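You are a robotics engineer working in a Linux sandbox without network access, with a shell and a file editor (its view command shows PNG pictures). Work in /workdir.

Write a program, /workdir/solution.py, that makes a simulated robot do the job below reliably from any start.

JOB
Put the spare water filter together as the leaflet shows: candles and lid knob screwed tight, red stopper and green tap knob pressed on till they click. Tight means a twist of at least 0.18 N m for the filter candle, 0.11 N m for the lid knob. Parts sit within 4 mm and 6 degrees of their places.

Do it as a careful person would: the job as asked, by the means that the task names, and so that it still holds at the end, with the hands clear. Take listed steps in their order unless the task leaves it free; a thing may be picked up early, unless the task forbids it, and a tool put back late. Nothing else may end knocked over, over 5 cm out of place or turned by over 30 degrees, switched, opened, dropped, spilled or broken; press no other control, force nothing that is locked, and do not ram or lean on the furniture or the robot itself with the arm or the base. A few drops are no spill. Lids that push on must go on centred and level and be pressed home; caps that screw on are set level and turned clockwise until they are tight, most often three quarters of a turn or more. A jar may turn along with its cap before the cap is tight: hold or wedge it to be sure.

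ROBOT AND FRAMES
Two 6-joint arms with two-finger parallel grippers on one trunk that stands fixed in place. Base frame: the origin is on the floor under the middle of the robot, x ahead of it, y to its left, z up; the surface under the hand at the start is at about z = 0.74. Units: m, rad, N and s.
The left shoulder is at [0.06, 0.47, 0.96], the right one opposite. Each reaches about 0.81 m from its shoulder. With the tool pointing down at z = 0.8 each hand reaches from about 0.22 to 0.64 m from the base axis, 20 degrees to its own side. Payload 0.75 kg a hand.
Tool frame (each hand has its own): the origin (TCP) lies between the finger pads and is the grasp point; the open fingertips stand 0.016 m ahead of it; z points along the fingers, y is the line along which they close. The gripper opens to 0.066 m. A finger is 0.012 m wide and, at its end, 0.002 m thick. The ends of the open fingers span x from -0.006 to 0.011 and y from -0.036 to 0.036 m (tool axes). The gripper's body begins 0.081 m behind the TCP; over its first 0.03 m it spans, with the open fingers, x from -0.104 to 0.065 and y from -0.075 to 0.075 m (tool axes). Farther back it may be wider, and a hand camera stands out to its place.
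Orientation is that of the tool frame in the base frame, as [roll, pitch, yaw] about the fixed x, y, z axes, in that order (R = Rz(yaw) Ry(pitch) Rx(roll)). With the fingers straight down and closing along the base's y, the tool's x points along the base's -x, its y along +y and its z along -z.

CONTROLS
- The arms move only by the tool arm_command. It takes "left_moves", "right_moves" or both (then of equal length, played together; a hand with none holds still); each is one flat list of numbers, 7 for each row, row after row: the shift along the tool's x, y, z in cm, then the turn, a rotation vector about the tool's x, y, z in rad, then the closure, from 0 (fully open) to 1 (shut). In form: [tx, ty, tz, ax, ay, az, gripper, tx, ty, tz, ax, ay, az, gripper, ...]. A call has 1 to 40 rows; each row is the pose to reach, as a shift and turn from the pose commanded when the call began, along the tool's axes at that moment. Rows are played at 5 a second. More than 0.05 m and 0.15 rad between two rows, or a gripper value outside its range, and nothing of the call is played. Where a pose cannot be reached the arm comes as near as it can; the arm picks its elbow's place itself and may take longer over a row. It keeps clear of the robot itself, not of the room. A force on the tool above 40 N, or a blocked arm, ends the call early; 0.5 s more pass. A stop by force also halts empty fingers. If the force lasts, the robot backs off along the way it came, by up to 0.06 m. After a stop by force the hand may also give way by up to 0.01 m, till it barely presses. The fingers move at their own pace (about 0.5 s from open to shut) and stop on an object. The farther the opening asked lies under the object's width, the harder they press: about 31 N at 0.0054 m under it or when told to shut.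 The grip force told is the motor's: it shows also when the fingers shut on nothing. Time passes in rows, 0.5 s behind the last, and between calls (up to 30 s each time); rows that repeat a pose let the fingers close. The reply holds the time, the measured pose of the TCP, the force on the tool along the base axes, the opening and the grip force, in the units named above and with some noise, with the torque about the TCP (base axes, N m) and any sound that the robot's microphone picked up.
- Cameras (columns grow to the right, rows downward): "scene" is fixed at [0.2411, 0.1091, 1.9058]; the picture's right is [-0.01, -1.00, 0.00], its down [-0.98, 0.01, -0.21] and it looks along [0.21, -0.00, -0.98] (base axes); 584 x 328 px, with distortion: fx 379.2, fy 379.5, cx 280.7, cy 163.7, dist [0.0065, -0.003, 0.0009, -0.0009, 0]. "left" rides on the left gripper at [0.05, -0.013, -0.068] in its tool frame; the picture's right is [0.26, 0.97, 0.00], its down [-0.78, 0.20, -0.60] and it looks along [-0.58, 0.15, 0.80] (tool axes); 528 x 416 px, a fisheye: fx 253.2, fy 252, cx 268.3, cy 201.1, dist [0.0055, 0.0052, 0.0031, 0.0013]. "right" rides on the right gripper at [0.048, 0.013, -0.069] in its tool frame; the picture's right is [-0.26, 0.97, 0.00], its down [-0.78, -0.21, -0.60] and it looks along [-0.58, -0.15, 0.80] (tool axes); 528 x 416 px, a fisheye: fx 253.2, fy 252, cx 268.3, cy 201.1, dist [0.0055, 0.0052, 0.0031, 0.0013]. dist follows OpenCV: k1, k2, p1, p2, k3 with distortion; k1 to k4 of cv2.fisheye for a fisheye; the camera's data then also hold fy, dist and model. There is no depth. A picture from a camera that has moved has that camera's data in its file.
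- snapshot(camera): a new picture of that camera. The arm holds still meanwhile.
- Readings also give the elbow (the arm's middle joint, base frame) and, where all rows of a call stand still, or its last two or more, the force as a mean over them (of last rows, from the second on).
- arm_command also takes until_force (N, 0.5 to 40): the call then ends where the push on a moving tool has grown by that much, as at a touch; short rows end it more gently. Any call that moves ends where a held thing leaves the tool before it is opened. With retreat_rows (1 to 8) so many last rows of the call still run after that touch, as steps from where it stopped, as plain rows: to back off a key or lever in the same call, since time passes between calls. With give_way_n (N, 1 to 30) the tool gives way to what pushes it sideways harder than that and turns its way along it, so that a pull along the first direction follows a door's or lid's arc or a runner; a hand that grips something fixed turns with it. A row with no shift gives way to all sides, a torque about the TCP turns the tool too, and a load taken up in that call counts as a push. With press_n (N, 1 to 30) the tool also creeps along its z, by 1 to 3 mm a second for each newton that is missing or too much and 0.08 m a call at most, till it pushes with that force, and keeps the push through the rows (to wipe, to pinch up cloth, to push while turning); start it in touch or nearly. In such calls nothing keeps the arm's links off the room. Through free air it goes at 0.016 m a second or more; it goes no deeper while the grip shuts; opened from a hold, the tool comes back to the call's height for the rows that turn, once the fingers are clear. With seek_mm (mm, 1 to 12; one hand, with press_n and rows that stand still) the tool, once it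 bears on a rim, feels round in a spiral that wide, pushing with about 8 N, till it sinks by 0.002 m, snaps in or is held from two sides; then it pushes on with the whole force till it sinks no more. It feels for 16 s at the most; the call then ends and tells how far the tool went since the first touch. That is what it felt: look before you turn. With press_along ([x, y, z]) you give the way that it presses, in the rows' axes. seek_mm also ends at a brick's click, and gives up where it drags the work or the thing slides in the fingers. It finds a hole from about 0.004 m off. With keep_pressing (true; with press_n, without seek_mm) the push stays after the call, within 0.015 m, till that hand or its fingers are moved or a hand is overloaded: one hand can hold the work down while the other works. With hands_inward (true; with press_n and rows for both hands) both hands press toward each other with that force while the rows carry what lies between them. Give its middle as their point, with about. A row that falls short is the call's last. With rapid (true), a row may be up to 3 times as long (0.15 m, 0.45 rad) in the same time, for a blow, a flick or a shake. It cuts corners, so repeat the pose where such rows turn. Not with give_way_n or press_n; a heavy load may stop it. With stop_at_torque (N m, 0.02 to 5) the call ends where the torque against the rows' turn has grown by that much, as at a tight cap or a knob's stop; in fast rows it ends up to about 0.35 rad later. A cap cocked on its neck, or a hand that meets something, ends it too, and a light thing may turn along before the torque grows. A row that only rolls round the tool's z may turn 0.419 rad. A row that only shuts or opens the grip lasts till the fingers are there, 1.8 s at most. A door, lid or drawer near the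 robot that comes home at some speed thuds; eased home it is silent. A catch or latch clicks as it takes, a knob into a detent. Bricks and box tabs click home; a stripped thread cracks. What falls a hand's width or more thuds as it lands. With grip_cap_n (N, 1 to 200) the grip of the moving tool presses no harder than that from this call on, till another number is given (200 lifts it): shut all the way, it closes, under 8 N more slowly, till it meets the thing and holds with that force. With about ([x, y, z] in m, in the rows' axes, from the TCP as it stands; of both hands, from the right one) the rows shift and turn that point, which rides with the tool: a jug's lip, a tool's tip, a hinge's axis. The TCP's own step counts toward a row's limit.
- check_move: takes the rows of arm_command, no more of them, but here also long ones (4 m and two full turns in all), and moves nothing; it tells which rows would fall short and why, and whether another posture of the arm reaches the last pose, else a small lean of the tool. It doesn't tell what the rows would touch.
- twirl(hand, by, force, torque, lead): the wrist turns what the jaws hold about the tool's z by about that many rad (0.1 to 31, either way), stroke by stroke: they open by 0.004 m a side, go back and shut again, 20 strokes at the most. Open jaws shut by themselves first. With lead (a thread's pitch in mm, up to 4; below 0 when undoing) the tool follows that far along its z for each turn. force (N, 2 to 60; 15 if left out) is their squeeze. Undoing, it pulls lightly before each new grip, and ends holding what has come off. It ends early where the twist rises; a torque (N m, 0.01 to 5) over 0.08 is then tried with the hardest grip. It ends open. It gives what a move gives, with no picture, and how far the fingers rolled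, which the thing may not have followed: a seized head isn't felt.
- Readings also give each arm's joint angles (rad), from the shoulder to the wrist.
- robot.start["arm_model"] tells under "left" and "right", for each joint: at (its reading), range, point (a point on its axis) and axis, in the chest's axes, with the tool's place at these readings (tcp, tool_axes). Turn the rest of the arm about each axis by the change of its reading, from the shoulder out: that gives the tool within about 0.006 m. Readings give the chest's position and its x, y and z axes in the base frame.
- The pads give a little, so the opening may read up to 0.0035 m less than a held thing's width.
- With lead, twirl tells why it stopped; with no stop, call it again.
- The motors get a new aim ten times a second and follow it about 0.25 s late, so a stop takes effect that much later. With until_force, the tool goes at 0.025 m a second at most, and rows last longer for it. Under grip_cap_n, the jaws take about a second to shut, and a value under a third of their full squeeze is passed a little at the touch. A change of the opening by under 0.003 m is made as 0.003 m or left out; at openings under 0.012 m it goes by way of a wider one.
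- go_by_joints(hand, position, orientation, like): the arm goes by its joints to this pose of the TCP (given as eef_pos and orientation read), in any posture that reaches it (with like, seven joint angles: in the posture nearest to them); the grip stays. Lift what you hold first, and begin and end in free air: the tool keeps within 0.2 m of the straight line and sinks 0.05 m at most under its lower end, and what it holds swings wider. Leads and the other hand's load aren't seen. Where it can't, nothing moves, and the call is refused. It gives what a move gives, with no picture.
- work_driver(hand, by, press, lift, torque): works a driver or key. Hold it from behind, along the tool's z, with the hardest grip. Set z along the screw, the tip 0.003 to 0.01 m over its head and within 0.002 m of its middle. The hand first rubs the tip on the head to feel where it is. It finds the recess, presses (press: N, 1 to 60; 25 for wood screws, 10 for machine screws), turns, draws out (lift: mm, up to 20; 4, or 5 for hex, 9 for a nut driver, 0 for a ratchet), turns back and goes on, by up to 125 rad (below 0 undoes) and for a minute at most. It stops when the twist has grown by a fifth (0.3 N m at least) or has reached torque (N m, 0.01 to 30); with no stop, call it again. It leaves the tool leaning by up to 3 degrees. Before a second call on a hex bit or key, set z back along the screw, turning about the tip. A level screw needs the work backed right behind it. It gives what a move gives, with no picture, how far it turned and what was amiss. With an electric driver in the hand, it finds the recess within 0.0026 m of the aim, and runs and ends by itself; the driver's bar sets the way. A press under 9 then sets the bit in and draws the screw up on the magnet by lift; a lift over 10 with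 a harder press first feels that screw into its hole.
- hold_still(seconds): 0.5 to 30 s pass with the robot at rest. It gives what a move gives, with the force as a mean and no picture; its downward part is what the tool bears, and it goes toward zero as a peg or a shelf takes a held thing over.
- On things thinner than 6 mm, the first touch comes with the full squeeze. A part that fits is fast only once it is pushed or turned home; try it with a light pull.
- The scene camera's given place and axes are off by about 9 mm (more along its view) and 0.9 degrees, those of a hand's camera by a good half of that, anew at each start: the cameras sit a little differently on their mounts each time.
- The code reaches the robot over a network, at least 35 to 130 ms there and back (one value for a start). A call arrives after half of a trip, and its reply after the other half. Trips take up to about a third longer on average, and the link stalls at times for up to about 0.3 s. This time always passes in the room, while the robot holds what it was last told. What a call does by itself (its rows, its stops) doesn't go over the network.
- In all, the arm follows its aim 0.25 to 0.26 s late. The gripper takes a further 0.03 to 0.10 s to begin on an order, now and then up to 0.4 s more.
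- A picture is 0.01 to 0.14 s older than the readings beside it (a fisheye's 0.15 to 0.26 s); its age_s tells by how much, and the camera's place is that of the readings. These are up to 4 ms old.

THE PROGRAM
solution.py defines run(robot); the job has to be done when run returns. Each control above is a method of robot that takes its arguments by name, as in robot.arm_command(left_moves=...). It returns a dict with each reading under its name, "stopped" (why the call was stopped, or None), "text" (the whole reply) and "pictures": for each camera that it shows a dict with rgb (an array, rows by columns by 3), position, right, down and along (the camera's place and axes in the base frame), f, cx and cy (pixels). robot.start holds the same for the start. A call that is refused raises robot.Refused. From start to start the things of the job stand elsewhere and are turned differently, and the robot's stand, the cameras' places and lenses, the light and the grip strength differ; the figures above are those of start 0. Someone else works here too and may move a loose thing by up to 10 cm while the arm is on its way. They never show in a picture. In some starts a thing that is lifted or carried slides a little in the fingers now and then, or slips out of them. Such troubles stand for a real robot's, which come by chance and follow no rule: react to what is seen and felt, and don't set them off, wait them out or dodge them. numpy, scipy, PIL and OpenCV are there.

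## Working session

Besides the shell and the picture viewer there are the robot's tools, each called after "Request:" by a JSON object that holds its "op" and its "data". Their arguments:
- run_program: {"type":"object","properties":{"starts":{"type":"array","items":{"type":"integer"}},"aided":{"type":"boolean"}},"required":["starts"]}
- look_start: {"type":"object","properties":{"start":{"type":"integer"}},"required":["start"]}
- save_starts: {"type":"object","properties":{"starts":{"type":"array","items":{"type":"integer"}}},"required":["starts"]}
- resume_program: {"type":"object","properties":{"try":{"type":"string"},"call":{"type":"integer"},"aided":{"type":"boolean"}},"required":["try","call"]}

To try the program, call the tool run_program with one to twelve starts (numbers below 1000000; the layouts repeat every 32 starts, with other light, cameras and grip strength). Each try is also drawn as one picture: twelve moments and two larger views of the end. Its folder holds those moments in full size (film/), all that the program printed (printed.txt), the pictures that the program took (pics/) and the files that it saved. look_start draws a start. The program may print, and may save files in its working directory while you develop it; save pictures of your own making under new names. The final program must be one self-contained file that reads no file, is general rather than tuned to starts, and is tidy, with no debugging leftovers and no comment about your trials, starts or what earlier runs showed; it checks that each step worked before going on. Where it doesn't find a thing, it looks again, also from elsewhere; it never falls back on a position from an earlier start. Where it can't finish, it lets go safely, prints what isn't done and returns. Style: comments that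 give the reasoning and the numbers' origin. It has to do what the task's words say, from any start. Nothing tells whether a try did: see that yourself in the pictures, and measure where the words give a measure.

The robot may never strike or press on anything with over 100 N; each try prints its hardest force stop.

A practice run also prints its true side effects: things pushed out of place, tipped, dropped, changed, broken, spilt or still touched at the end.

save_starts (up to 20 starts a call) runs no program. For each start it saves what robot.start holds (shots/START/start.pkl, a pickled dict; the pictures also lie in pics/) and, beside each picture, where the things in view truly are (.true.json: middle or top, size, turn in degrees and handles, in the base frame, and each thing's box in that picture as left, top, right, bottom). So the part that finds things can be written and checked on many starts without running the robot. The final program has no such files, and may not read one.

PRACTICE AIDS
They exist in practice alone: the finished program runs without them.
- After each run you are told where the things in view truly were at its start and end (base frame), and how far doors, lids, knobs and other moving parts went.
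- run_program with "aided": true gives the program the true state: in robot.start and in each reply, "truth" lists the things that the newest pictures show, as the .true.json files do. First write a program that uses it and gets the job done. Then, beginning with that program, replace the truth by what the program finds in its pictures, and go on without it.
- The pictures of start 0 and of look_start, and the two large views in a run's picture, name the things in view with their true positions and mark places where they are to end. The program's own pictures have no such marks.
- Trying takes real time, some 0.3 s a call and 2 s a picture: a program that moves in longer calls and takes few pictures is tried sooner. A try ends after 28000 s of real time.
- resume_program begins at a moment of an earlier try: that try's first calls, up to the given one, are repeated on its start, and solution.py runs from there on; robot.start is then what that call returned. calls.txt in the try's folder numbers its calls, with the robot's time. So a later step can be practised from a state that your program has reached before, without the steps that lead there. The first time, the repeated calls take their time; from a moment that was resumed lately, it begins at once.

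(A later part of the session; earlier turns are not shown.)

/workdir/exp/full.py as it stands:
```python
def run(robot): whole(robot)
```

```bash
cd /workdir && cat src/g_job.py
```

```text
# ----------------------------------------------------------------------------
# The job
# ----------------------------------------------------------------------------

class Job(Hands):
    site = None

    def one(self, kind):
        return self.things(kind)[0]

    def loose(self, kind):
        """The thing of this kind that is to be fitted next: the nearest to the right arm, as that clears the way."""
        return min((thing for thing in self.things(kind) if not thing.fitted),
                   key=lambda thing: norm(thing.middle - SHOULDER["right"]))

    def carry_out(self, move, seat=None):
        """Make a move; one that leads to `seat` ends with the thing in the hand. The seat's carrier is looked at first,
        and by the same arm, so that this arm's errors cancel."""
        target = move.target
        if target.carrier:
            self.confirm(target.carrier, self.views_of(target.T[:3, 3] + 0.015 * UP, 2, 0.13, [move.arm]))
        self.take(move)
        if target is not seat:
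            self.set_down(move.arm, target)

    def bring(self, thing, seat, depth):
        """Bring a thing over a seat that takes it `depth` deep. Returns the arm that holds it, and the seat as turned."""
        for _ in range(8):
            self.carry_out(self.next_move(thing, seat), seat)
            if thing.arm:
                return thing.arm, self.hover(thing.arm, seat, depth)
        raise Mishap(f"the {thing.name} cannot be brought to its place")

    def insert(self, thing, seat, depth):
        arm, seat = self.bring(thing, seat, depth)
        self.feel_in(arm, seat, depth)
        return arm, seat

    def misfit(self, thing, seat):
        """The pose of a thing in its seat's frame, from two looks at it and its carrier."""
        views = self.views_of(apply(thing.T, thing.kind.height * UP), 2)
        self.sighted(seat.carrier, views, JUST_SEEN, span=0)
        self.confirm(thing, views, ASKEW)
        return inv(seat.T) @ thing.T

    def lay_on(self, thing, seat, depth):
        """Fit a part that only rests on its carrier. Caught on the rim, one side of it would stay 8 mm high or more."""
        self.let_go(*self.insert(thing, seat, depth))
        error = self.misfit(thing, seat)
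        if norm(error[:2, 3]) > 3.5 * MM or error[2, 3] > 3.5 * MM or angle_between(error[:3, 2], UP) * thing.kind.reach > 3 * MM:
            raise Mishap(f"the {thing.name} sits askew")
        thing.fitted = True

    def snap_on(self, thing, seat, depth, most):
        arm, seat = self.insert(thing, seat, depth)
        self.press(arm, most)
        self.let_go(arm, seat)
        thing.fitted = thing.fast = True

    def screw_on(self, kind, seat, turns, tight):
        """Screw a part on, or go on with one that a mishap left on its thread: pulling that would lift its carrier."""
        thing = next((thing for thing in self.things(kind) if thing.fitted and not thing.fast), None) or self.loose(kind)
        if thing.fitted:
            arm = self.grasp_in_place(thing)
            thing.put(inv(arm.tool) @ thing.T, arm=arm)
            arm.held, thing.hold = thing, HOLDS[kind]
        else:
            # The thread's mouth centres a part from 2 mm off, but takes it too little deep to feel; the turns will tell.
            arm, seat = self.bring(thing, seat, 9 * MM)
            self.land(arm, seat.T, 9 * MM)
        thing.fitted = True
        try:
            # A part that is tight more than half a turn early is cocked, or the hand has met something.
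            thing.fast = self.screw(arm, turns, tight) and thing.turned > 2 * np.pi * (turns - 0.5)
            if not thing.fast:
                self.unscrew(arm, turns)
                thing.fitted = False
                raise Mishap(f"the {thing.name} did not run true on its thread")
        finally:
            if thing.fitted:
                self.let_go(arm, seat)

    # The steps

    def place_crock(self):
        """The crock stands too far out for a hand to point down over it, and is too heavy to lift: it is drawn nearer.
        While its rim is free, this also brings it back if somebody has moved it."""
        crock = self.one(CROCK)
        if crock.marks is CROCK.marks:
            self.orient(crock)
        if self.site is None:
            self.site = self.choose_site(crock)
        for _ in range(20):
            if norm((crock.T[:3, 3] - self.site)[:2]) < (0.025 if crock.fitted else 0.012):
                crock.fitted = True
                return
            hindrances = self.in_the_way(crock, self.site)
            if hindrances:
                thing, takers, allowed = hindrances[0]
                self.carry_out(self.next_move(thing, takers=takers, keep_clear=allowed))
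            else:
                self.drag(crock)
        raise Mishap("the crock does not come to the building site")

    def drag(self, crock):
        move, leg = self.drag_leg(crock, self.site)
        self.grasp(move)
        self.haul(move.arm, crock, shift(*np.outer(leg, np.linspace(0, 1, int(norm(leg) / 0.04) + 2)[1:])))
        self.orient(crock)

    def fit_tap_knob(self):
        self.place_crock()
        # It clicks at about 16 N; from 22 N on, a push on the tap tips the crock.
        self.snap_on(self.loose(TAP_KNOB), Seat(self.one(CROCK), PEG), 7 * MM, most=20)

    def fit_cartridge(self):
        self.place_crock()
        self.lay_on(self.loose(CARTRIDGE), Seat(self.one(CROCK), shift(z=0.022)), 13 * MM)

    def fit_collar(self):
        self.place_crock()
        collar = self.loose(COLLAR)
        self.lay_on(collar, Seat(self.one(CROCK), shift(z=0.112)), 8 * MM)
        collar.offset = shift(*collar.offset[:3, 3])  # it is round, so it can hand the crock's turn on to the chamber

    def fit_chamber(self):
        chamber = self.loose(CHAMBER)
        if chamber.marks is CHAMBER.marks:
            self.orient(chamber)
        self.lay_on(chamber, Seat(self.one(COLLAR), shift(z=0.0097), keyed=True), 10 * MM)

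    def square_chamber(self):
        """Turn the chamber on the collar till it is within 3 degrees of the tap's line, half of what is allowed."""
        crock, chamber = self.one(CROCK), self.one(CHAMBER)
        self.confirm(crock, self.views_of(apply(crock.T, PEG[:3, 3]), 2))
        for _ in range(4):
            self.confirm(chamber, self.views_of(apply(chamber.T, 0.05 * UP), 2, 0.16), NEARBY * [1, 1, 1, 1, 1, 3])
            astray = untwist(inv(crock.T) @ chamber.T)[5]
            if abs(astray) < 3 * DEG:
                return
            arm, axis = self.grasp_in_place(chamber), shift(*chamber.T[:3, 3])
            self.haul(arm, chamber, axis @ spin("z", np.linspace(0, -astray, int(abs(astray) / 0.1) + 2)[1:]) @ inv(axis))
        raise Mishap("the upper chamber does not come into line with the tap")

    def fit_stopper(self):
        # It clicks at about 21 N.
        self.snap_on(self.loose(STOPPER), Seat(self.one(CHAMBER), STOPPER_HOLE @ shift(z=0.0038)), 6 * MM, most=28)

    def fit_seal(self, socket):
        seal = self.loose(SEAL)
        arm, seat = self.insert(seal, Seat(self.one(CHAMBER), socket @ shift(z=0.003)), 7.5 * MM)
        self.let_go(arm, seat)
        self.sighted(seat.carrier, self.views_of(seal.middle, 2), JUST_SEEN, span=0)
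        seal.fitted = True

    def fit_candle(self, socket):
        # The twist reads up to 0.1 N m high, so both screws are made that much tighter than asked.
        self.screw_on(CANDLE, Seat(self.one(CHAMBER), socket @ shift(z=0.004)), turns=3, tight=0.3)

    def fit_lid(self):
        self.lay_on(self.loose(LID), Seat(self.one(CHAMBER), shift(z=0.087)), 8 * MM)

    def fit_lid_knob(self):
        self.screw_on(LID_KNOB, Seat(self.one(LID), shift(z=0.034)), turns=4, tight=0.22)

    def steps(self):
        """The leaflet's steps, in its order."""
        return [("find the parts", self.survey), ("place the crock", self.place_crock),
                ("press the tap knob on", self.fit_tap_knob), ("put the cartridge in", self.fit_cartridge),
                ("put the collar on", self.fit_collar), ("put the upper chamber on", self.fit_chamber),
                ("line the upper chamber up", self.square_chamber),
                ("press the stopper in", self.fit_stopper),
                ("put the first seal on", lambda: self.fit_seal(SOCKETS[0])),
                ("put the second seal on", lambda: self.fit_seal(SOCKETS[1])),
                ("screw the first candle in", lambda: self.fit_candle(SOCKETS[0])),
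                ("screw the second candle in", lambda: self.fit_candle(SOCKETS[1])),
                ("check that the upper chamber has not turned along", self.square_chamber),
                ("put the lid on", self.fit_lid), ("screw the lid knob on", self.fit_lid_knob),
                ("take the hands away", lambda: [self.park(arm) for arm in self.arms])]

    def persist(self, step):
        """Do a step; after a mishap, free the hands and begin it anew."""
        for attempt in range(6):
            try:
                if attempt:
                    self.free_hands()
                return step()
            except Mishap as mishap:
                print(f"{mishap}; trying again")
        raise Trouble("it went wrong too often")

    def give_up(self):
        """Put down what the hands hold and take them away. What finds no proper place is set down right where it is."""
        try:
            self.free_hands()
        except (Mishap, Trouble):
            for arm in self.arms:
                if arm.held:
                    drop = apply(arm.tool @ arm.held.T, arm.held.kind.skin)[:, 2].min() - TABLE
                    arm.glide(shift(z=-drop) @ arm.tool, until_force=12)
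                    self.let_go(arm, Seat(None, arm.tool @ arm.held.T))
        for arm in self.arms:
            self.park(arm)


def run(robot):
    job = Job(robot)
    steps = job.steps()
    try:
        while steps:
            job.persist(steps[0][1])
            steps.pop(0)
        print("The filter is put together.")
    except Exception as trouble:  # whatever it is, the hands must not stay on the work
        print(f"Giving up: {trouble}. Not done: {'; '.join(name for name, _ in steps)}.")
        try:
            job.give_up()
        except Exception as more:
            print(f"The hands could not be taken away: {more}.")
```

```bash
cd /workdir && ./mk.sh exp/full.py && cat src/f_hands.py && cat exp/devjob.py && cat exp/dev.py
```

```text
# ----------------------------------------------------------------------------
# Looking, taking and setting down
# ----------------------------------------------------------------------------

# Tool places (x, y, z), yaws and leans from which the right hand's camera sees its half of the table from all sides; the
# left hand takes the mirror image. They differ in every joint, which is what shows the joints' offsets.
SURVEY = [(0.24, -0.50, 0.99, -0.2, 0.0), (0.46, -0.56, 0.96, 1.5, 0.0), (0.50, -0.38, 0.98, -0.5, -0.1),
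          (0.42, -0.30, 0.96, 0.9, 0.45), (0.30, -0.28, 1.08, 0.5, -0.25), (0.20, -0.22, 0.98, 0.0, 0.1),
          (0.27, -0.06, 0.98, 1.0, 0.0), (0.43, -0.10, 0.98, -1.2, -0.1), (0.44, -0.13, 0.97, 2.5, -0.2)]
SEEN = 0.22  # the least score of match() that shows a thing to be there
# Freedoms for adjust(): a thing that was seen before, one seen a moment ago, one that may sit askew on its seat, and one
# in the hand, which the pads centre and square up.
NEARBY = np.array([2 * MM, 2 * MM, 1.5 * MM, 0.01, 0.01, 0.05])
JUST_SEEN = np.array([0.7 * MM, 0.7 * MM, 0.7 * MM, 0.003, 0.003, 0.01])
ASKEW = np.array([3 * MM, 3 * MM, 3 * MM, 0.04, 0.04, 0.1])
IN_HAND = np.array([1.5 * MM, 0.7 * MM, 1 * MM, 0.007, 0.01, 0.01])
SLID = np.array([4 * MM, 0.7 * MM, 4 * MM, 0.01, 0.15, 0.02])
# Where a hole is felt for, from where it is seen. The holes leave about 1 mm of play all round.
PECKS = np.vstack([np.zeros(3), 1.6 * MM * circle(6), 3 * MM * circle(10)])
# The push while screwing (N). With a friction of 0.35 at the chamber's radius it keeps the chamber or the lid from
# turning along up to 0.4 N m, twice the twist asked for.
PUSH = 16


def upright(T):
    return shift(*T[:3, 3]) @ spin("z", np.arctan2(T[1, 0], T[0, 0]))


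class Hands(Planner):
    def __init__(self, robot):
        self.link = Link(robot)
        super().__init__([Arm(self.link, side) for side in ("left", "right")])

    # Moving

    def travel(self, arm, T):
        """Take the tool to T, with the other arm out of the way."""
        for other in self.arms:
            if other is not arm:
                self.park(other)
        self.go(arm, T)
        arm.settle(T, 2 * MM)

    def park(self, arm):
        if abs(arm.q - PARK).max() > 0.1:
            self.go(arm, arm.fk(PARK))

    def go(self, arm, T):
        for line, speed in zip(self.route(arm, T), (0.025, 0.04, 0.02)):
            stopped = len(line) and arm.follow(arm.lead(line), speed)
            if stopped:
                raise Mishap(f"the {arm.side} arm was stopped: {stopped}")

    def lower(self, arm, T, near=5 * MM, force=6):
        """Go down to T, or till something bears with that force. Returns how far above T the tool stays.

        Friction sets the robot's own gentle stops off in free air, so from `near` on the arm goes in steps of 1.3 mm,
        each of which adds 8 N at most."""
        point = np.zeros(3) if arm.held is None else arm.held.T[:3, 3]
        goal = apply(T, point)

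        def height():
            return apply(arm.tool, point)[2] - goal[2]

        if height() > near + 2 * MM and arm.glide(shift(z=near) @ T, until_force=15):
            return height()
        free = arm.load
        for _ in range(int(height() / MM) + 6):
            before = height()
            if before < 0.6 * MM or arm.sink(point, goal, min(before, 1.3 * MM)):
                break
            if arm.load - free > force and before - height() < 0.6 * MM:
                break
        return height()

    def above(self, arm, T, height):
        """T raised by that height, or by as much of it as the arm reaches."""
        raised = shift(z=np.linspace(height, 0, 6)) @ T
        return raised[np.argmax(np.isfinite(arm.strain(arm.ik(raised))))]

    # Looking

    def look(self, arm):
        arm.play(arm.aim[None])  # the picture is older than the readings, so the arm has to be at rest before it
        return View(arm, self.link.call("snapshot", camera=arm.side)["pictures"][arm.side])

    def views_of(self, place, count, distance=0.13, arms=None):
        views = []
        for _ in range(count):
            choice = self.viewpoint(place, distance, arms, views)
            if choice:
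                self.travel(*choice)
                choice[0].grip(FULL_OPENING)
                views.append(self.look(choice[0]))
        return views

    def look_round(self):
        places = [np.array([x, y, TABLE + 0.03]) for y in (0.45, 0.25, 0.08, -0.08, -0.25, -0.45) for x in (0.32, 0.56)]
        return [view for place in places for view in self.views_of(place, 1, 0.18)]

    def survey(self):
        views = []
        for arm in self.arms:
            arm.follow([PARK])
        for arm in self.arms:
            for x, y, z, yaw, lean in SURVEY:
                arm.follow([arm.ik(shift(x, y * arm.sign, z) @ spin("z", yaw * arm.sign) @ spin("y", np.pi - lean))])
                views.append(self.look(arm))
            arm.follow([arm.ik(shift(0.35, -0.3 * arm.sign, 1.05) @ spin("y", np.pi)), PARK])
        self.world, missing, self.table = first_sight(views, self.arms)
        if missing:
            missing = share_out(self.look_round(), missing, self.world, self.table > 5 * MM)
        for kind in missing:
            if kind is not LEAFLET:
                raise Trouble(f"the {kind.name} is not to be found")

    def sighted(self, thing, views, freedom=NEARBY, span=10 * MM, least=SEEN):
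        """Refit a thing near where it is believed to be; one that lies on the table is tried end for end too. If it does
        not show there, the belief is left as it was."""
        before, best = thing.T, (-1, thing.T)
        starts = [(before, 0)] + [(before, span)] * (span > 0)
        if thing.arm is None and thing.lies:
            starts.append((shift(*thing.middle) @ spin("z", np.pi) @ shift(*-thing.middle) @ before, span))
        for thing.T, reach in starts:
            match(views, thing, self.world, reach, span / 4 + MM)
            adjust(views, {thing: freedom}, self.world, (16, 10, 5, 3, 2)[thing.arm is None:])
            score = match(views, thing, self.world)
            if score > best[0] + 0.1:
                best = (score, thing.T)
        thing.score = best[0]
        thing.T = best[1] if thing.score > least else before
        return thing.score > least

    def confirm(self, thing, views, freedom=NEARBY, span=10 * MM):
        if not self.sighted(thing, views, freedom, span):
            self.find_again(thing)
            raise Mishap(f"the {thing.name} was not where it had been")

    def orient(self, thing):
        """See how the crock or the chamber is turned; the chamber's sockets show from well above it only."""
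        views = self.views_of(apply(thing.T, [0, 0, 0.12 if thing.kind is CROCK else 0.01]), 2, 0.13 if thing.kind is CROCK else 0.2)
        self.confirm(thing, views, ON_TABLE, 0.03)
        find_turn(views, thing, self.world)

    def find_again(self, thing):
        """Look for a thing that is not where it was believed to be: near there first, then over the whole table."""
        last = thing.middle * [1, 1, 0] + TABLE * UP
        views = self.views_of(apply(thing.T, thing.kind.middle) + thing.kind.height / 2 * UP, 3, 0.17)
        group = [other for other in self.world if other.root is thing.root]
        if len(group) > 1:
            # Things that sit on each other are moved together, so the whole group is tried at all places nearby.
            before = thing.root.T
            twin = Thing(thing.kind, thing.T)
            match(views, twin, [other for other in self.world if other not in group], 0.11, 5 * MM)
            thing.root.T = twin.T @ inv(thing.T) @ before
            if self.sighted(thing, views):
                return
            thing.root.T = before
        others = [other for other in self.world if other is not thing]
        if (share_out(views, [thing.kind], others, (self.table > 5 * MM) & (norm(CELLS - last) < 0.2))
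                and share_out(self.look_round(), [thing.kind], others, self.table > 5 * MM)):
            raise Trouble(f"the {thing.name} is not to be found")
        thing.put(others[-1].T)
        thing.marks, thing.fitted = thing.kind.marks, False

    # Taking and setting down

    def grasp(self, move):
        """Close the fingers on a thing, after a look at it from 5 cm over the grasp."""
        arm, thing, hold = move.arm, move.thing, move.hold
        self.travel(arm, self.above(arm, move.tool, 0.05))
        arm.grip(hold.opening)
        expected = move.tool
        self.confirm(thing, [self.look(arm)])
        if norm(untwist(inv(expected) @ move.tool)[3:]) > 30 * DEG:
            raise Mishap(f"the {thing.name} lies the other way round")
        arm.settle(self.above(arm, move.tool, 0.02))
        if self.lower(arm, move.tool) > 3 * MM:
            raise Mishap(f"the hand met something on its way to the {thing.name}")
        arm.relax()
        self.close_on(arm, thing, hold)

    def grasp_in_place(self, thing):
        """Grasp a thing that is not to be lifted, with the better arm. Returns that arm."""
        hold = HOLDS[thing.kind]
        fit = abs(LEANS) <= hold.lean + 1e-6
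        move = cheapest(Move(thing, arm, hold, self.costs_at(arm, thing, hold, thing.T, hold.opening)[fit], None, hold.grasps[fit])
                        for arm in self.arms)
        if move is None:
            raise Trouble(f"no hand can get at the {thing.name}")
        self.grasp(move)
        return move.arm

    def haul(self, arm, thing, motions):
        """Slide a grasped thing by these motions, each counted from where it stands now, and let go of it. A drag of
        10 N makes the waist trail by 3 cm, so each stage is aimed ahead by what the last one trailed."""
        start, before = arm.tool, thing.T
        for motion in list(motions) + [motions[-1]]:
            if arm.follow([arm.ik(motion @ start) + arm.aim - arm.q], 0.01, free=False):
                break
        arm.relax()
        after = arm.tool @ inv(start) @ before
        thing.T = upright(shift(z=before[2, 3] - after[2, 3]) @ after)
        self.back_off(arm)

    def close_on(self, arm, thing, hold):
        arm.grip(hold.squeeze)
        if not -6 * MM < arm.width - hold.width < 4 * MM:
            arm.grip(hold.opening)
            raise Mishap(f"the fingers did not close on the {thing.name}")
        arm.grip_width = arm.width

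    def take(self, move):
        """Grasp a thing, lift it and see how it lies in the hand."""
        arm, thing = move.arm, move.thing
        self.grasp(move)
        # What hangs to one side of the pads may pivot between them; what hangs straight below them keeps its tilt.
        freedom = IN_HAND * ([1, 1, 1, 3, 5, 3] if thing.lies or thing.kind.reach > 0.07 else 1)
        held = inv(arm.tool) @ thing.T
        # The pads bring the place that they hold to the middle between them.
        thing.put(shift(y=-apply(held, move.grasp[:3, 3])[1]) @ held, arm=arm)
        arm.held, thing.hold = thing, move.hold
        arm.glide(self.above(arm, arm.tool, 0.03), 0.01)
        view = self.look(arm)
        self.check_hold(arm)
        self.sighted(thing, [view], freedom, span=0, least=0.05)

    def check_hold(self, arm):
        if arm.emptied:
            raise Mishap(f"the {arm.held.name} slipped out of the fingers")

    def look_for_slide(self, arm):
        """Look at the held thing again. In the filter's shade its colour can lead a fit astray, so the belief changes
        only for a pose whose outline lies clearly better on edges."""
        thing, view = arm.held, self.look(arm)
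        self.check_hold(arm)
        before, least = thing.T, support([view], thing, self.world) + 0.15
        self.sighted(thing, [view], SLID, span=0, least=0.05)
        if support([view], thing, self.world) < max(least, 0.55):
            thing.T = before
        return view

    def let_go(self, arm, seat):
        thing = arm.held
        arm.relax()
        thing.put(arm.tool @ thing.T)
        arm.held = None
        self.back_off(arm)
        # A seat centres the thing; on the table it stays where the hand left it.
        astray = np.zeros(2) if seat.carrier else (thing.middle - apply(seat.T, thing.kind.middle))[:2]
        thing.put(shift(*astray) @ seat.T, seat.carrier)

    def back_off(self, arm):
        """Open the fingers as far as leaves them the most room, and rise off what they held."""
        way = self.column(arm, arm.tool)[:2]
        openings = np.minimum(arm.width + np.arange(8, 25, 2) * MM, FULL_OPENING)
        room = [gaps(apply(arm.fk(way), finger_points(opening)), self.standing()).min()
                for opening in openings]
        arm.grip(openings[np.argmax(room)])
        arm.glide(arm.fk(way[-1]), 0.008)

    def hover(self, arm, seat, depth):
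        """Carry the held thing to a place over a seat that takes it `depth` deep, and look at both from clear above the
        carrier. Returns the seat as turned to suit the hand."""
        thing, carrier = arm.held, seat.carrier
        turned = self.seating_turn(arm, seat)
        if turned is None:
            raise Mishap(f"the {thing.name} lies awkwardly in the hand")
        height = max(depth, carrier.kind.height - seat.offset[2, 3] if carrier else 0) + 0.015
        self.travel(arm, self.above(arm, turned.T @ inv(thing.T), height))
        view = self.look_for_slide(arm)
        if carrier and not self.sighted(carrier, [view], JUST_SEEN, span=0, least=0.12) and carrier.in_sight > 50:
            raise Mishap(f"the {carrier.name} is not where it was")
        return turned

    def land(self, arm, T, depth):
        """Lower the held thing from clear above a rim that is `depth` high to the pose T. Returns how far it stays above T."""
        thing = arm.held
        tool = T @ inv(thing.T)
        arm.settle(shift(z=depth + 4 * MM) @ tool)
        arm.trim(thing.T[:3, 3], T[:3, 3])
        height = self.lower(arm, shift(z=-5 * MM) @ tool, depth + 9 * MM) - 5 * MM
        self.check_hold(arm)
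        if height < -4.3 * MM:
            raise Mishap(f"nothing is under the {thing.name}")
        if height > depth + 7 * MM:
            raise Mishap(f"something is under the {thing.name}")
        return height

    def feel_in(self, arm, seat, depth):
        """Lower the held thing into a seat whose rim would keep it `depth` too high. Where it lands on the rim, it is
        lifted and tried a little to the side; dragging it over the rim would turn it in the fingers.

        The camera tells the thing's height to about 2 mm. So a shallow drop may show only against a try that stayed
        higher, and then the lowest try is made again."""
        pecks, tries = list(PECKS), []
        while pecks and len(tries) < 20:
            offset = pecks.pop(0)
            height = self.land(arm, shift(*offset) @ seat.T, depth)
            tries.append((height, offset))
            lowest, best = min(tries, key=lambda pair: pair[0])
            inside = np.clip(max(pair[0] for pair in tries) - 2.2 * MM, depth - 3 * MM, depth - MM)
< truncated lines 305-417 >
...10), 4), free=False)
        thing.turned = 0.0


# ---- dev wrapper: logging and checkpoints
import os, time, traceback
KINDS = {k.name: k for k in (CROCK, CHAMBER, LID, COLLAR, CARTRIDGE, SEAL, TAP_KNOB, LID_KNOB, STOPPER, CANDLE, HOLDER, LEAFLET)}
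ALL_HOLDS = [h for k in HOLDS for h in [HOLDS[k]] + PINCHES.get(k, [])]
def state_of(job):
    W = job.world
    return dict(arms=[{k: v for k, v in a.__dict__.items() if k not in ('link', 'held')} for a in job.arms], calls=CALLS[0],
                things=[(t.name, {k: v for k, v in t.__dict__.items() if k not in ('kind', 'arm', 'marks', 'carrier', 'hold')}, t.arm and t.arm.side, len(t.marks) > len(t.kind.marks),
                         t.carrier and W.index(t.carrier), t.hold and ALL_HOLDS.index(t.hold)) for t in W],
                rest={k: v for k, v in job.__dict__.items() if k in ('table', 'site')})
def restore(job, s):
    for a, d in zip(job.arms, s['arms']): a.__dict__.update(d); a.held = None; a.aim = a.aim - a.__dict__.pop('sag', 0)
    job.world = []; job.__dict__.update(s['rest'])
    for n, d, side, keyed, carrier, hold in s['things']:
        t = Thing(KINDS[n], np.eye(4)); t.__dict__.update(d); job.world.append(t); t.hold = None if hold is None else ALL_HOLDS[hold]
        if keyed: t.marks = t.kind.marks + t.kind.keys
        if side: t.arm = [a for a in job.arms if a.side == side][0]; t.arm.held = t
    for t, e in zip(job.world, s['things']): t.carrier = None if e[4] is None else job.world[e[4]]
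# ---- end of shared part
LOG = open('log.txt', 'w'); CALLS = [0]; T0 = time.time(); SPENT = [0.0]
def log(*a): print(f'[{CALLS[0]}]', *a, file=LOG, flush=True)
def print_(*a): log('MISHAP', *a)
_print = print
def print(*a, **k): (_print if k else print_)(*a, **k)
_call = Link.call; LAST = {}
def call(self, control, **k):
    if time.time() - T0 > LIMIT[0]: raise RuntimeError('dev time limit')
    t = time.time(); r = _call(self, control, **k); CALLS[0] += 1; SPENT[0] += time.time() - t
    if r.get('stopped') or control == 'arm_command' and extra(r): log('   >>', control, {a: b for a, b in k.items() if 'moves' not in a}, re.sub('; the commanded pose.*|the force on the tool changed by as much as was asked', '', extra(r)))
    if 'truth' in r:
        now = {}
        for e in r['truth']: now.setdefault(e['name'], []).append(np.array(e['centre']))
        hands = np.array([r.get(s + '_eef_pos', self.reply[s + '_eef_pos']) for s in ('left', 'right')])
        for n, ps in now.items():
            if n in LAST and len(LAST[n]) == len(ps):
                for p in ps:
                    o = min(LAST[n], key=lambda o: norm(o - p))
                    if norm(o - p) > 0.008 and norm(hands - p).min() > 0.13 and LAST.get('#' + n) == CALLS[0] - 1: log('   MOVED', n, o, p, 'hands', norm(hands - p).round(2))
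            LAST[n] = ps; LAST['#' + n] = CALLS[0]
    job = JOB[0]
    for arm in job.arms if job and 'truth' in r and 'left_eef_pos' in r else ():
        t = arm.held; ts = truth_of(t.kind, r['truth']) if t else []
        if ts:
            e = min(ts, key=lambda e: norm(arm.tool[:3, 3] - e['centre'])); p = apply(inv(arm.tool), e['centre'] + GAUGE); o = HELD.get(arm.side)
            if False and o and o[0] is t and norm(o[1] - p) > 3 * MM and arm.closure > 1 - t.hold.width / FULL_OPENING and 'stop_at_torque' not in k: log('   SLID', t.name, ((p - o[1]) / MM).round(1), 'tilt', o[2], e['tilt'], f'w {arm.width / MM:.1f} z {arm.tool[2, 3]:.3f} F {arm.load:.0f}', control, len(k.get(arm.side + '_moves', [])) // 7)
            HELD[arm.side] = (t, p, e['tilt'])
        elif not t: HELD[arm.side] = None
    return r
LIMIT = [5400]; JOB = [None]; HELD = {}; GAUGE = np.zeros(3)
Link.call = call
def gauge(job):
    tt = job.link.reply.get('truth', [])
    d = [t.middle - min((e['centre'] for e in truth_of(t.kind, tt)), key=lambda c: norm(t.middle - c)) for t in job.world if t.kind not in (CROCK, LEAFLET) and truth_of(t.kind, tt)]
    if d and not GAUGE.any(): GAUGE[:2] = np.median(d, 0)[:2]; log('GAUGE', GAUGE)
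def checkpoint(job, name):
    gauge(job)
    pickle.dump(state_of(job), open(f'ck_{name}.pkl', 'wb')); log('CHECKPOINT', name, f't={job.link.reply["time"]:.0f} real={time.time() - T0:.0f} in calls={SPENT[0]:.0f} cpu={time.process_time():.0f} mem={__import__("resource").getrusage(0).ru_maxrss // 1024}')
def resume(job, path):
    s = pickle.load(open('/workdir/runs/' + path, 'rb')); restore(job, s); CALLS[0] = s['calls']
def where(job, thing):
    T = thing.T if thing.arm is None else thing.arm.tool @ thing.T
    T = shift(*-GAUGE) @ T
    return miss(thing, job.link.reply['truth'], T) if 'truth' in job.link.reply else thing.name
_look = Hands.look
def look(self, arm):
    v = _look(self, arm)
    pickle.dump((arm.side, v.lens, arm.width, state_of(self), self.link.reply.get('truth')), open(f'view_{CALLS[0]:04d}.pkl', 'wb')); v.n = CALLS[0]
    return v
Hands.look = look
_sighted = Hands.sighted
def sighted(self, thing, views, *a, **k):
    before = thing.T; r = _sighted(self, thing, views, *a, **k); d = inv(before) @ thing.T
    log(f'  saw {"held " if thing.arm else ""}{where(self, thing)} score {thing.score:.2f} n {thing.in_sight:.0f} moved {norm(thing.middle - apply(before, thing.kind.middle)) / MM:.1f}/{norm(untwist(d)[3:]) / DEG:.1f}')
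    return r
Hands.sighted = sighted
def traced(name, show=lambda self, r, *a, **k: ''):
    f = getattr(Job, name)
    def g(self, *a, **k):
        r = f(self, *a, **k); log(f' {name} {show(self, r, *a, **k)}'); return r
    setattr(Job, name, g)
def rel(job, thing, carrier):
    """true place of thing's middle in the carrier's true frame, mm"""
    if 'truth' not in job.link.reply: return ''
    tt = job.link.reply['truth']; T = thing.T if thing.arm is None else thing.arm.tool @ thing.T; m = apply(T, thing.kind.middle)
    a = truth_of(thing.kind, tt); c = truth_of(carrier.kind, tt)
    if not a or not c: return 'no truth'
    a = min(a, key=lambda t: norm(m - t['centre'])); C = from_truth(c[0]).T
    return f"{thing.name} in {carrier.name}: {' '.join('%.1f' % v for v in apply(inv(C), a['centre']) / MM)} tilt {a['tilt']} yaw {a['yaw']:.0f}/{c[0]['yaw']:.0f}"
def stack(job):
    tt = job.link.reply.get('truth', []); c = truth_of(CROCK, tt)
    if not c: return 'no crock in truth'
    C = from_truth(c[0]).T; C[2, 3] = TABLE
    return f"STACK {(C[:2, 3] / MM).round(0)} {c[0]['yaw']} t{c[0]['tilt']} " + ' '.join(f"| {t['name'].split()[-1]} {' '.join('%.0f' % v for v in apply(inv(C), t['centre']) / MM)}" + (f" y{wrap((t['yaw'] - c[0]['yaw']) * DEG) / DEG:.0f}" if 'chamber' in t['name'] else '') + (f" t{t['tilt']}" if t['tilt'] else '')
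        for t in tt if t['name'] in NAMES and t is not c[0] and norm((t['centre'] - C[:3, 3])[:2]) < 0.125 and t['centre'][2] > 0.775)
traced('next_move', lambda s, m, *a, **k: f'{m.thing.name} {m.arm.side} {"" if m.hold is HOLDS[m.thing.kind] else "pinch "}lean {lean_of(m.tool) / DEG:.0f} cost {m.cost:.1f} from {m.thing.middle[:2].round(3)} -> {m.target.carrier and m.target.carrier.name} {m.target.T[:3, 3].round(3)}')
traced('grasp', lambda s, r, m: f'{m.thing.name} width {m.arm.width / MM:.1f} tool miss {((m.arm.tool[:3, 3] - m.tool[:3, 3]) / MM).round(1)}')
SEAT = [None]
_hover = Job.hover
def hover(self, arm, seat, depth):
    SEAT[0] = seat; return _hover(self, arm, seat, depth)
Job.hover = hover
traced('lower', lambda s, r, arm, *a, **k: f'{r / MM:.1f} F {arm.load:.0f}' + (f' held {where(s, arm.held)} | {rel(s, arm.held, SEAT[0].carrier) if SEAT[0] and SEAT[0].carrier else ""}' if arm.held else ''))
_close_on = Job.close_on
def close_on(self, arm, thing, hold):
    a = arm.tool[:3, 3]
    try: _close_on(self, arm, thing, hold)
    finally: log(f' close {thing.name} w {arm.width / MM:.1f} relax moved {((a - RELAX[0]) / MM).round(1)} close moved {((arm.tool[:3, 3] - a) / MM).round(1)} F {arm.load:.0f}')
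Job.close_on = close_on
_relax = Arm.relax; RELAX = [0]
def relax(self): RELAX[0] = self.tool[:3, 3]; _relax(self)
Arm.relax = relax
_slide = Job.look_for_slide
def slide(self, arm):
    b = arm.held.T; v = _slide(self, arm)
    if abs(b - arm.held.T).max() > 1e-6: log('  slide accepted', where(self, arm.held))
    return v
Job.look_for_slide = slide
_let_go = Job.let_go
def let_go(self, arm, seat):
    t = arm.held; _let_go(self, arm, seat); log(' let_go', where(self, t), rel(self, t, seat.carrier) if seat.carrier else '')
Job.let_go = let_go
traced('press', lambda s, r, arm, most: f'F {arm.load:.0f}')
traced('drag_leg', lambda s, r, *a: f'{r[0].arm.side} {r[1]}')
traced('misfit', lambda s, e, t, seat: f'{t.name} {(e[:3, 3] / MM).round(1)} tilt {angle_between(e[:3, 2], UP) / DEG:.1f} yaw {np.arctan2(e[1, 0], e[0, 0]) / DEG:.1f} | {rel(s, t, seat.carrier)}')
traced('find_again', lambda s, r, t: where(s, t))
traced('screw', lambda s, r, arm, *a: f'{r} turned {arm.held.turned:.1f} twist {arm.twist:.3f}')
traced('haul', lambda s, r, arm, t, m: where(s, t))
traced('square_chamber', lambda s, r: f'{untwist(inv(s.one(CROCK).T) @ s.one(CHAMBER).T)[5] / DEG:.1f}')
_turning = Job.turning
def turning(self, arm, centre, angles, *a, **k):
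    part = arm.tool @ arm.held.T
    log(f'    turn q5 {arm.q[5]:.2f} twist {arm.twist:.3f} F {np.round(arm.reading("wrist_force")).astype(int)} off {((part[:3, 3] - centre) / MM).round(1)} w {arm.width / MM:.1f} | {rel(self, arm.held, SEAT[0].carrier)}')
    return _turning(self, arm, centre, angles, *a, **k)
Job.turning = turning
def begin(robot):
    """A job, resumed from the checkpoint of /workdir/exp/resume.txt (lines: run/ck) whose time fits, else fresh."""
    job = JOB[0] = Job(robot); job.stage = 0
    if robot.start['time'] > 1:
        S = [(p, pickle.load(open('/workdir/runs/' + p, 'rb'))) for p in open('/workdir/exp/resume.txt').read().split()]
        p = min(S, key=lambda e: sum(abs(d['aim'] - a.q).sum() for d, a in zip(e[1]['arms'], job.arms)))[0]
        resume(job, p); log('resumed', p); job.stage = int(p.split('ck_')[1][:-4]) + 1
    return job
def whole(robot, last=99):
    job = begin(robot)
    try:
        for k, (name, step) in list(enumerate(job.steps()))[job.stage:last + 1]:
            log('STEP', name); job.persist(step); log(stack(job)); checkpoint(job, k)
        log('DONE')
    except Exception: log('FAILED', traceback.format_exc())
    return job


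# ---- development helpers
import pickle
np.set_printoptions(precision=4, suppress=True, linewidth=170)
CAL = {8: {'right': ([0.3, 0, 0.3, -1.5, 2.1, -0.1], [8.5, 0.8, 1.5, -2.2, -0.2, 1.5]), 'left': ([0.9, -0.1, 0.2, -3.2, -1.3, 1.9], [-1.9, -1.8, 0.6, 1.2, 3.7, -3.6])}}
def set_cal(arm, s):
    o, b = CAL[s][arm.side]; arm.offsets = np.radians(o); arm.base = shift(*arm.shoulder) @ twist(np.array(b) * MM) @ shift(*-arm.shoulder)
def down(p, yaw=0., tilt=0.): return shift(*p) @ spin('z', yaw) @ spin('y', np.pi - tilt)
def tr(link, name): return [t for t in link.reply['truth'] if t['name'] == name]
def brief(link, name): return [(t['centre'], t['yaw'], t['tilt']) for t in tr(link, name)]
def extra(reply):
    return ' | '.join(l for l in reply['text'].split('\n') if not re.match(r'(left_|right_|chest|time|truth|right joints|left joints)', l))[:400]
NAMES = {'water filter leaflet': 'LEAFLET', 'filter crock': 'CROCK', 'upper chamber': 'CHAMBER', 'filter lid': 'LID', 'filter collar': 'COLLAR', 'mineral cartridge': 'CARTRIDGE', 'candle seal': 'SEAL', 'tap knob': 'TAP_KNOB', 'lid knob': 'LID_KNOB', 'blanking stopper': 'STOPPER', 'filter candle': 'CANDLE', 'candle holder': 'HOLDER'}
def truth_of(kind, truth): return [t for t in truth if t['name'] in NAMES and globals()[NAMES[t['name']]] is kind]
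def miss(thing, truth, T=None):
    T = thing.T if T is None else T; m = apply(T, thing.kind.middle if thing.kind is not CROCK else [0, -0.026, 0.06]); ts = truth_of(thing.kind, truth)
    if not ts: return f'{thing.name}: no truth'
    t = min(ts, key=lambda t: norm(m - t['centre'])); s = f"{thing.name} {' '.join('%.1f' % v for v in (m - t['centre']) / MM)}"
    if thing.kind in (CROCK, CHAMBER, HOLDER, LEAFLET): s += f" yaw {wrap(np.arctan2(T[1,0], T[0,0]) - t['yaw'] * DEG) / DEG:.1f}"
    if t['tilt'] or T[2, 2] < 0.9995: s += f" tilt {np.arccos(np.clip(T[2,2],-1,1)) / DEG:.0f}/{t['tilt']}"
    return s
def draw(view, world, S=2, reach=3):
    im = cv2.resize(view.lens['rgb'], None, fx=S, fy=S, interpolation=cv2.INTER_CUBIC)
    for st in [view.outline(t, world) for t in world if t.arm in (None, view.arm)] + [view.finger_outline()]:
        for colour, P, N in st:
            off, _, sight, found = view.edges(colour, P, N, reach)
            for p, s, f in zip(view.project(P), sight, found & (abs(off) < 2)):
                if s: cv2.circle(im, tuple(np.round((p * S + (S - 1) / 2) * 8).astype(int)), 7, (0, 255, 0) if f else (255, 0, 255), -1, cv2.LINE_AA, 3)
    return im[::-1, ::-1]
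def sheet(ims, cols, out='/workdir/v/a.png', f=1):
    while len(ims) % cols: ims = ims + [ims[0] * 0]
    W = np.vstack([np.hstack(ims[i:i + cols]) for i in range(0, len(ims), cols)])
    if f != 1: W = cv2.resize(W, None, fx=f, fy=f, interpolation=cv2.INTER_AREA)
    cv2.imwrite(out, W[..., ::-1])
def load_survey(run):
    start, log = pickle.load(open(f'/workdir/runs/{run}/log.pkl', 'rb'))
    class Rb: pass
    rb = Rb(); rb.start = start; link = Link(rb); arms = {h: Arm(link, h) for h in ('left', 'right')}
    return arms, [View(arms[h], p) for h, p, r in log], log[-1][2]['truth']
def load_old(run, arms=None):
    L = pickle.load(open(f'/workdir/runs/{run}/log.pkl', 'rb'))
    class Rb: pass
    rb = Rb(); rb.start = L[0][1]; link = Link(rb); arms = arms or {h: Arm(link, h) for h in ('left', 'right')}; views = []; r = rb.start
    for e in L:
        if e[0] != 'snap': r = e[-1]
        elif e[1] in arms and r[e[1] + '_grip_width'] > 0.064:
            v = View(arms[e[1]], e[2]['pictures'][e[1]])
            if v.q[4] < 1.95: views.append(v)
    return arms, views, r['truth']
def rectify(view, T, half, res=0.25, gamma=1., tick=10, lines=()):
    a = np.arange(-half[0], half[0], res) + res / 2; b = -(np.arange(-half[1], half[1], res) + res / 2)
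    P = np.stack(np.meshgrid(a, b, [0]), -1)[:, :, 0] * MM
    im = (255 * (sample(view.lens['rgb'], view.project(apply(inv(view.camera) @ T, P)))) ** gamma).astype(np.uint8).copy()
    px = lambda x, y: (int(round((x + half[0]) / res)), int(round((half[1] - y) / res)))
    for x in range(-int(half[0]) // tick * tick, int(half[0]) + 1, tick):
        for y in range(-int(half[1]) // tick * tick, int(half[1]) + 1, tick): cv2.circle(im, px(x, y), 3 if x == y == 0 else 1, (255, 255, 0), -1)
    for l in lines: cv2.polylines(im, [np.array([px(*p) for p in l])], False, (0, 255, 0), 1)
    return im
def from_truth(t):
    k = globals()[NAMES[t['name']]]; T = shift(t['centre'][0], t['centre'][1], t['foot_top_z'][0]) @ spin('z', t['yaw'] * DEG)
    return Thing(k, T @ shift(y=0.026) if k is CROCK else T)
```

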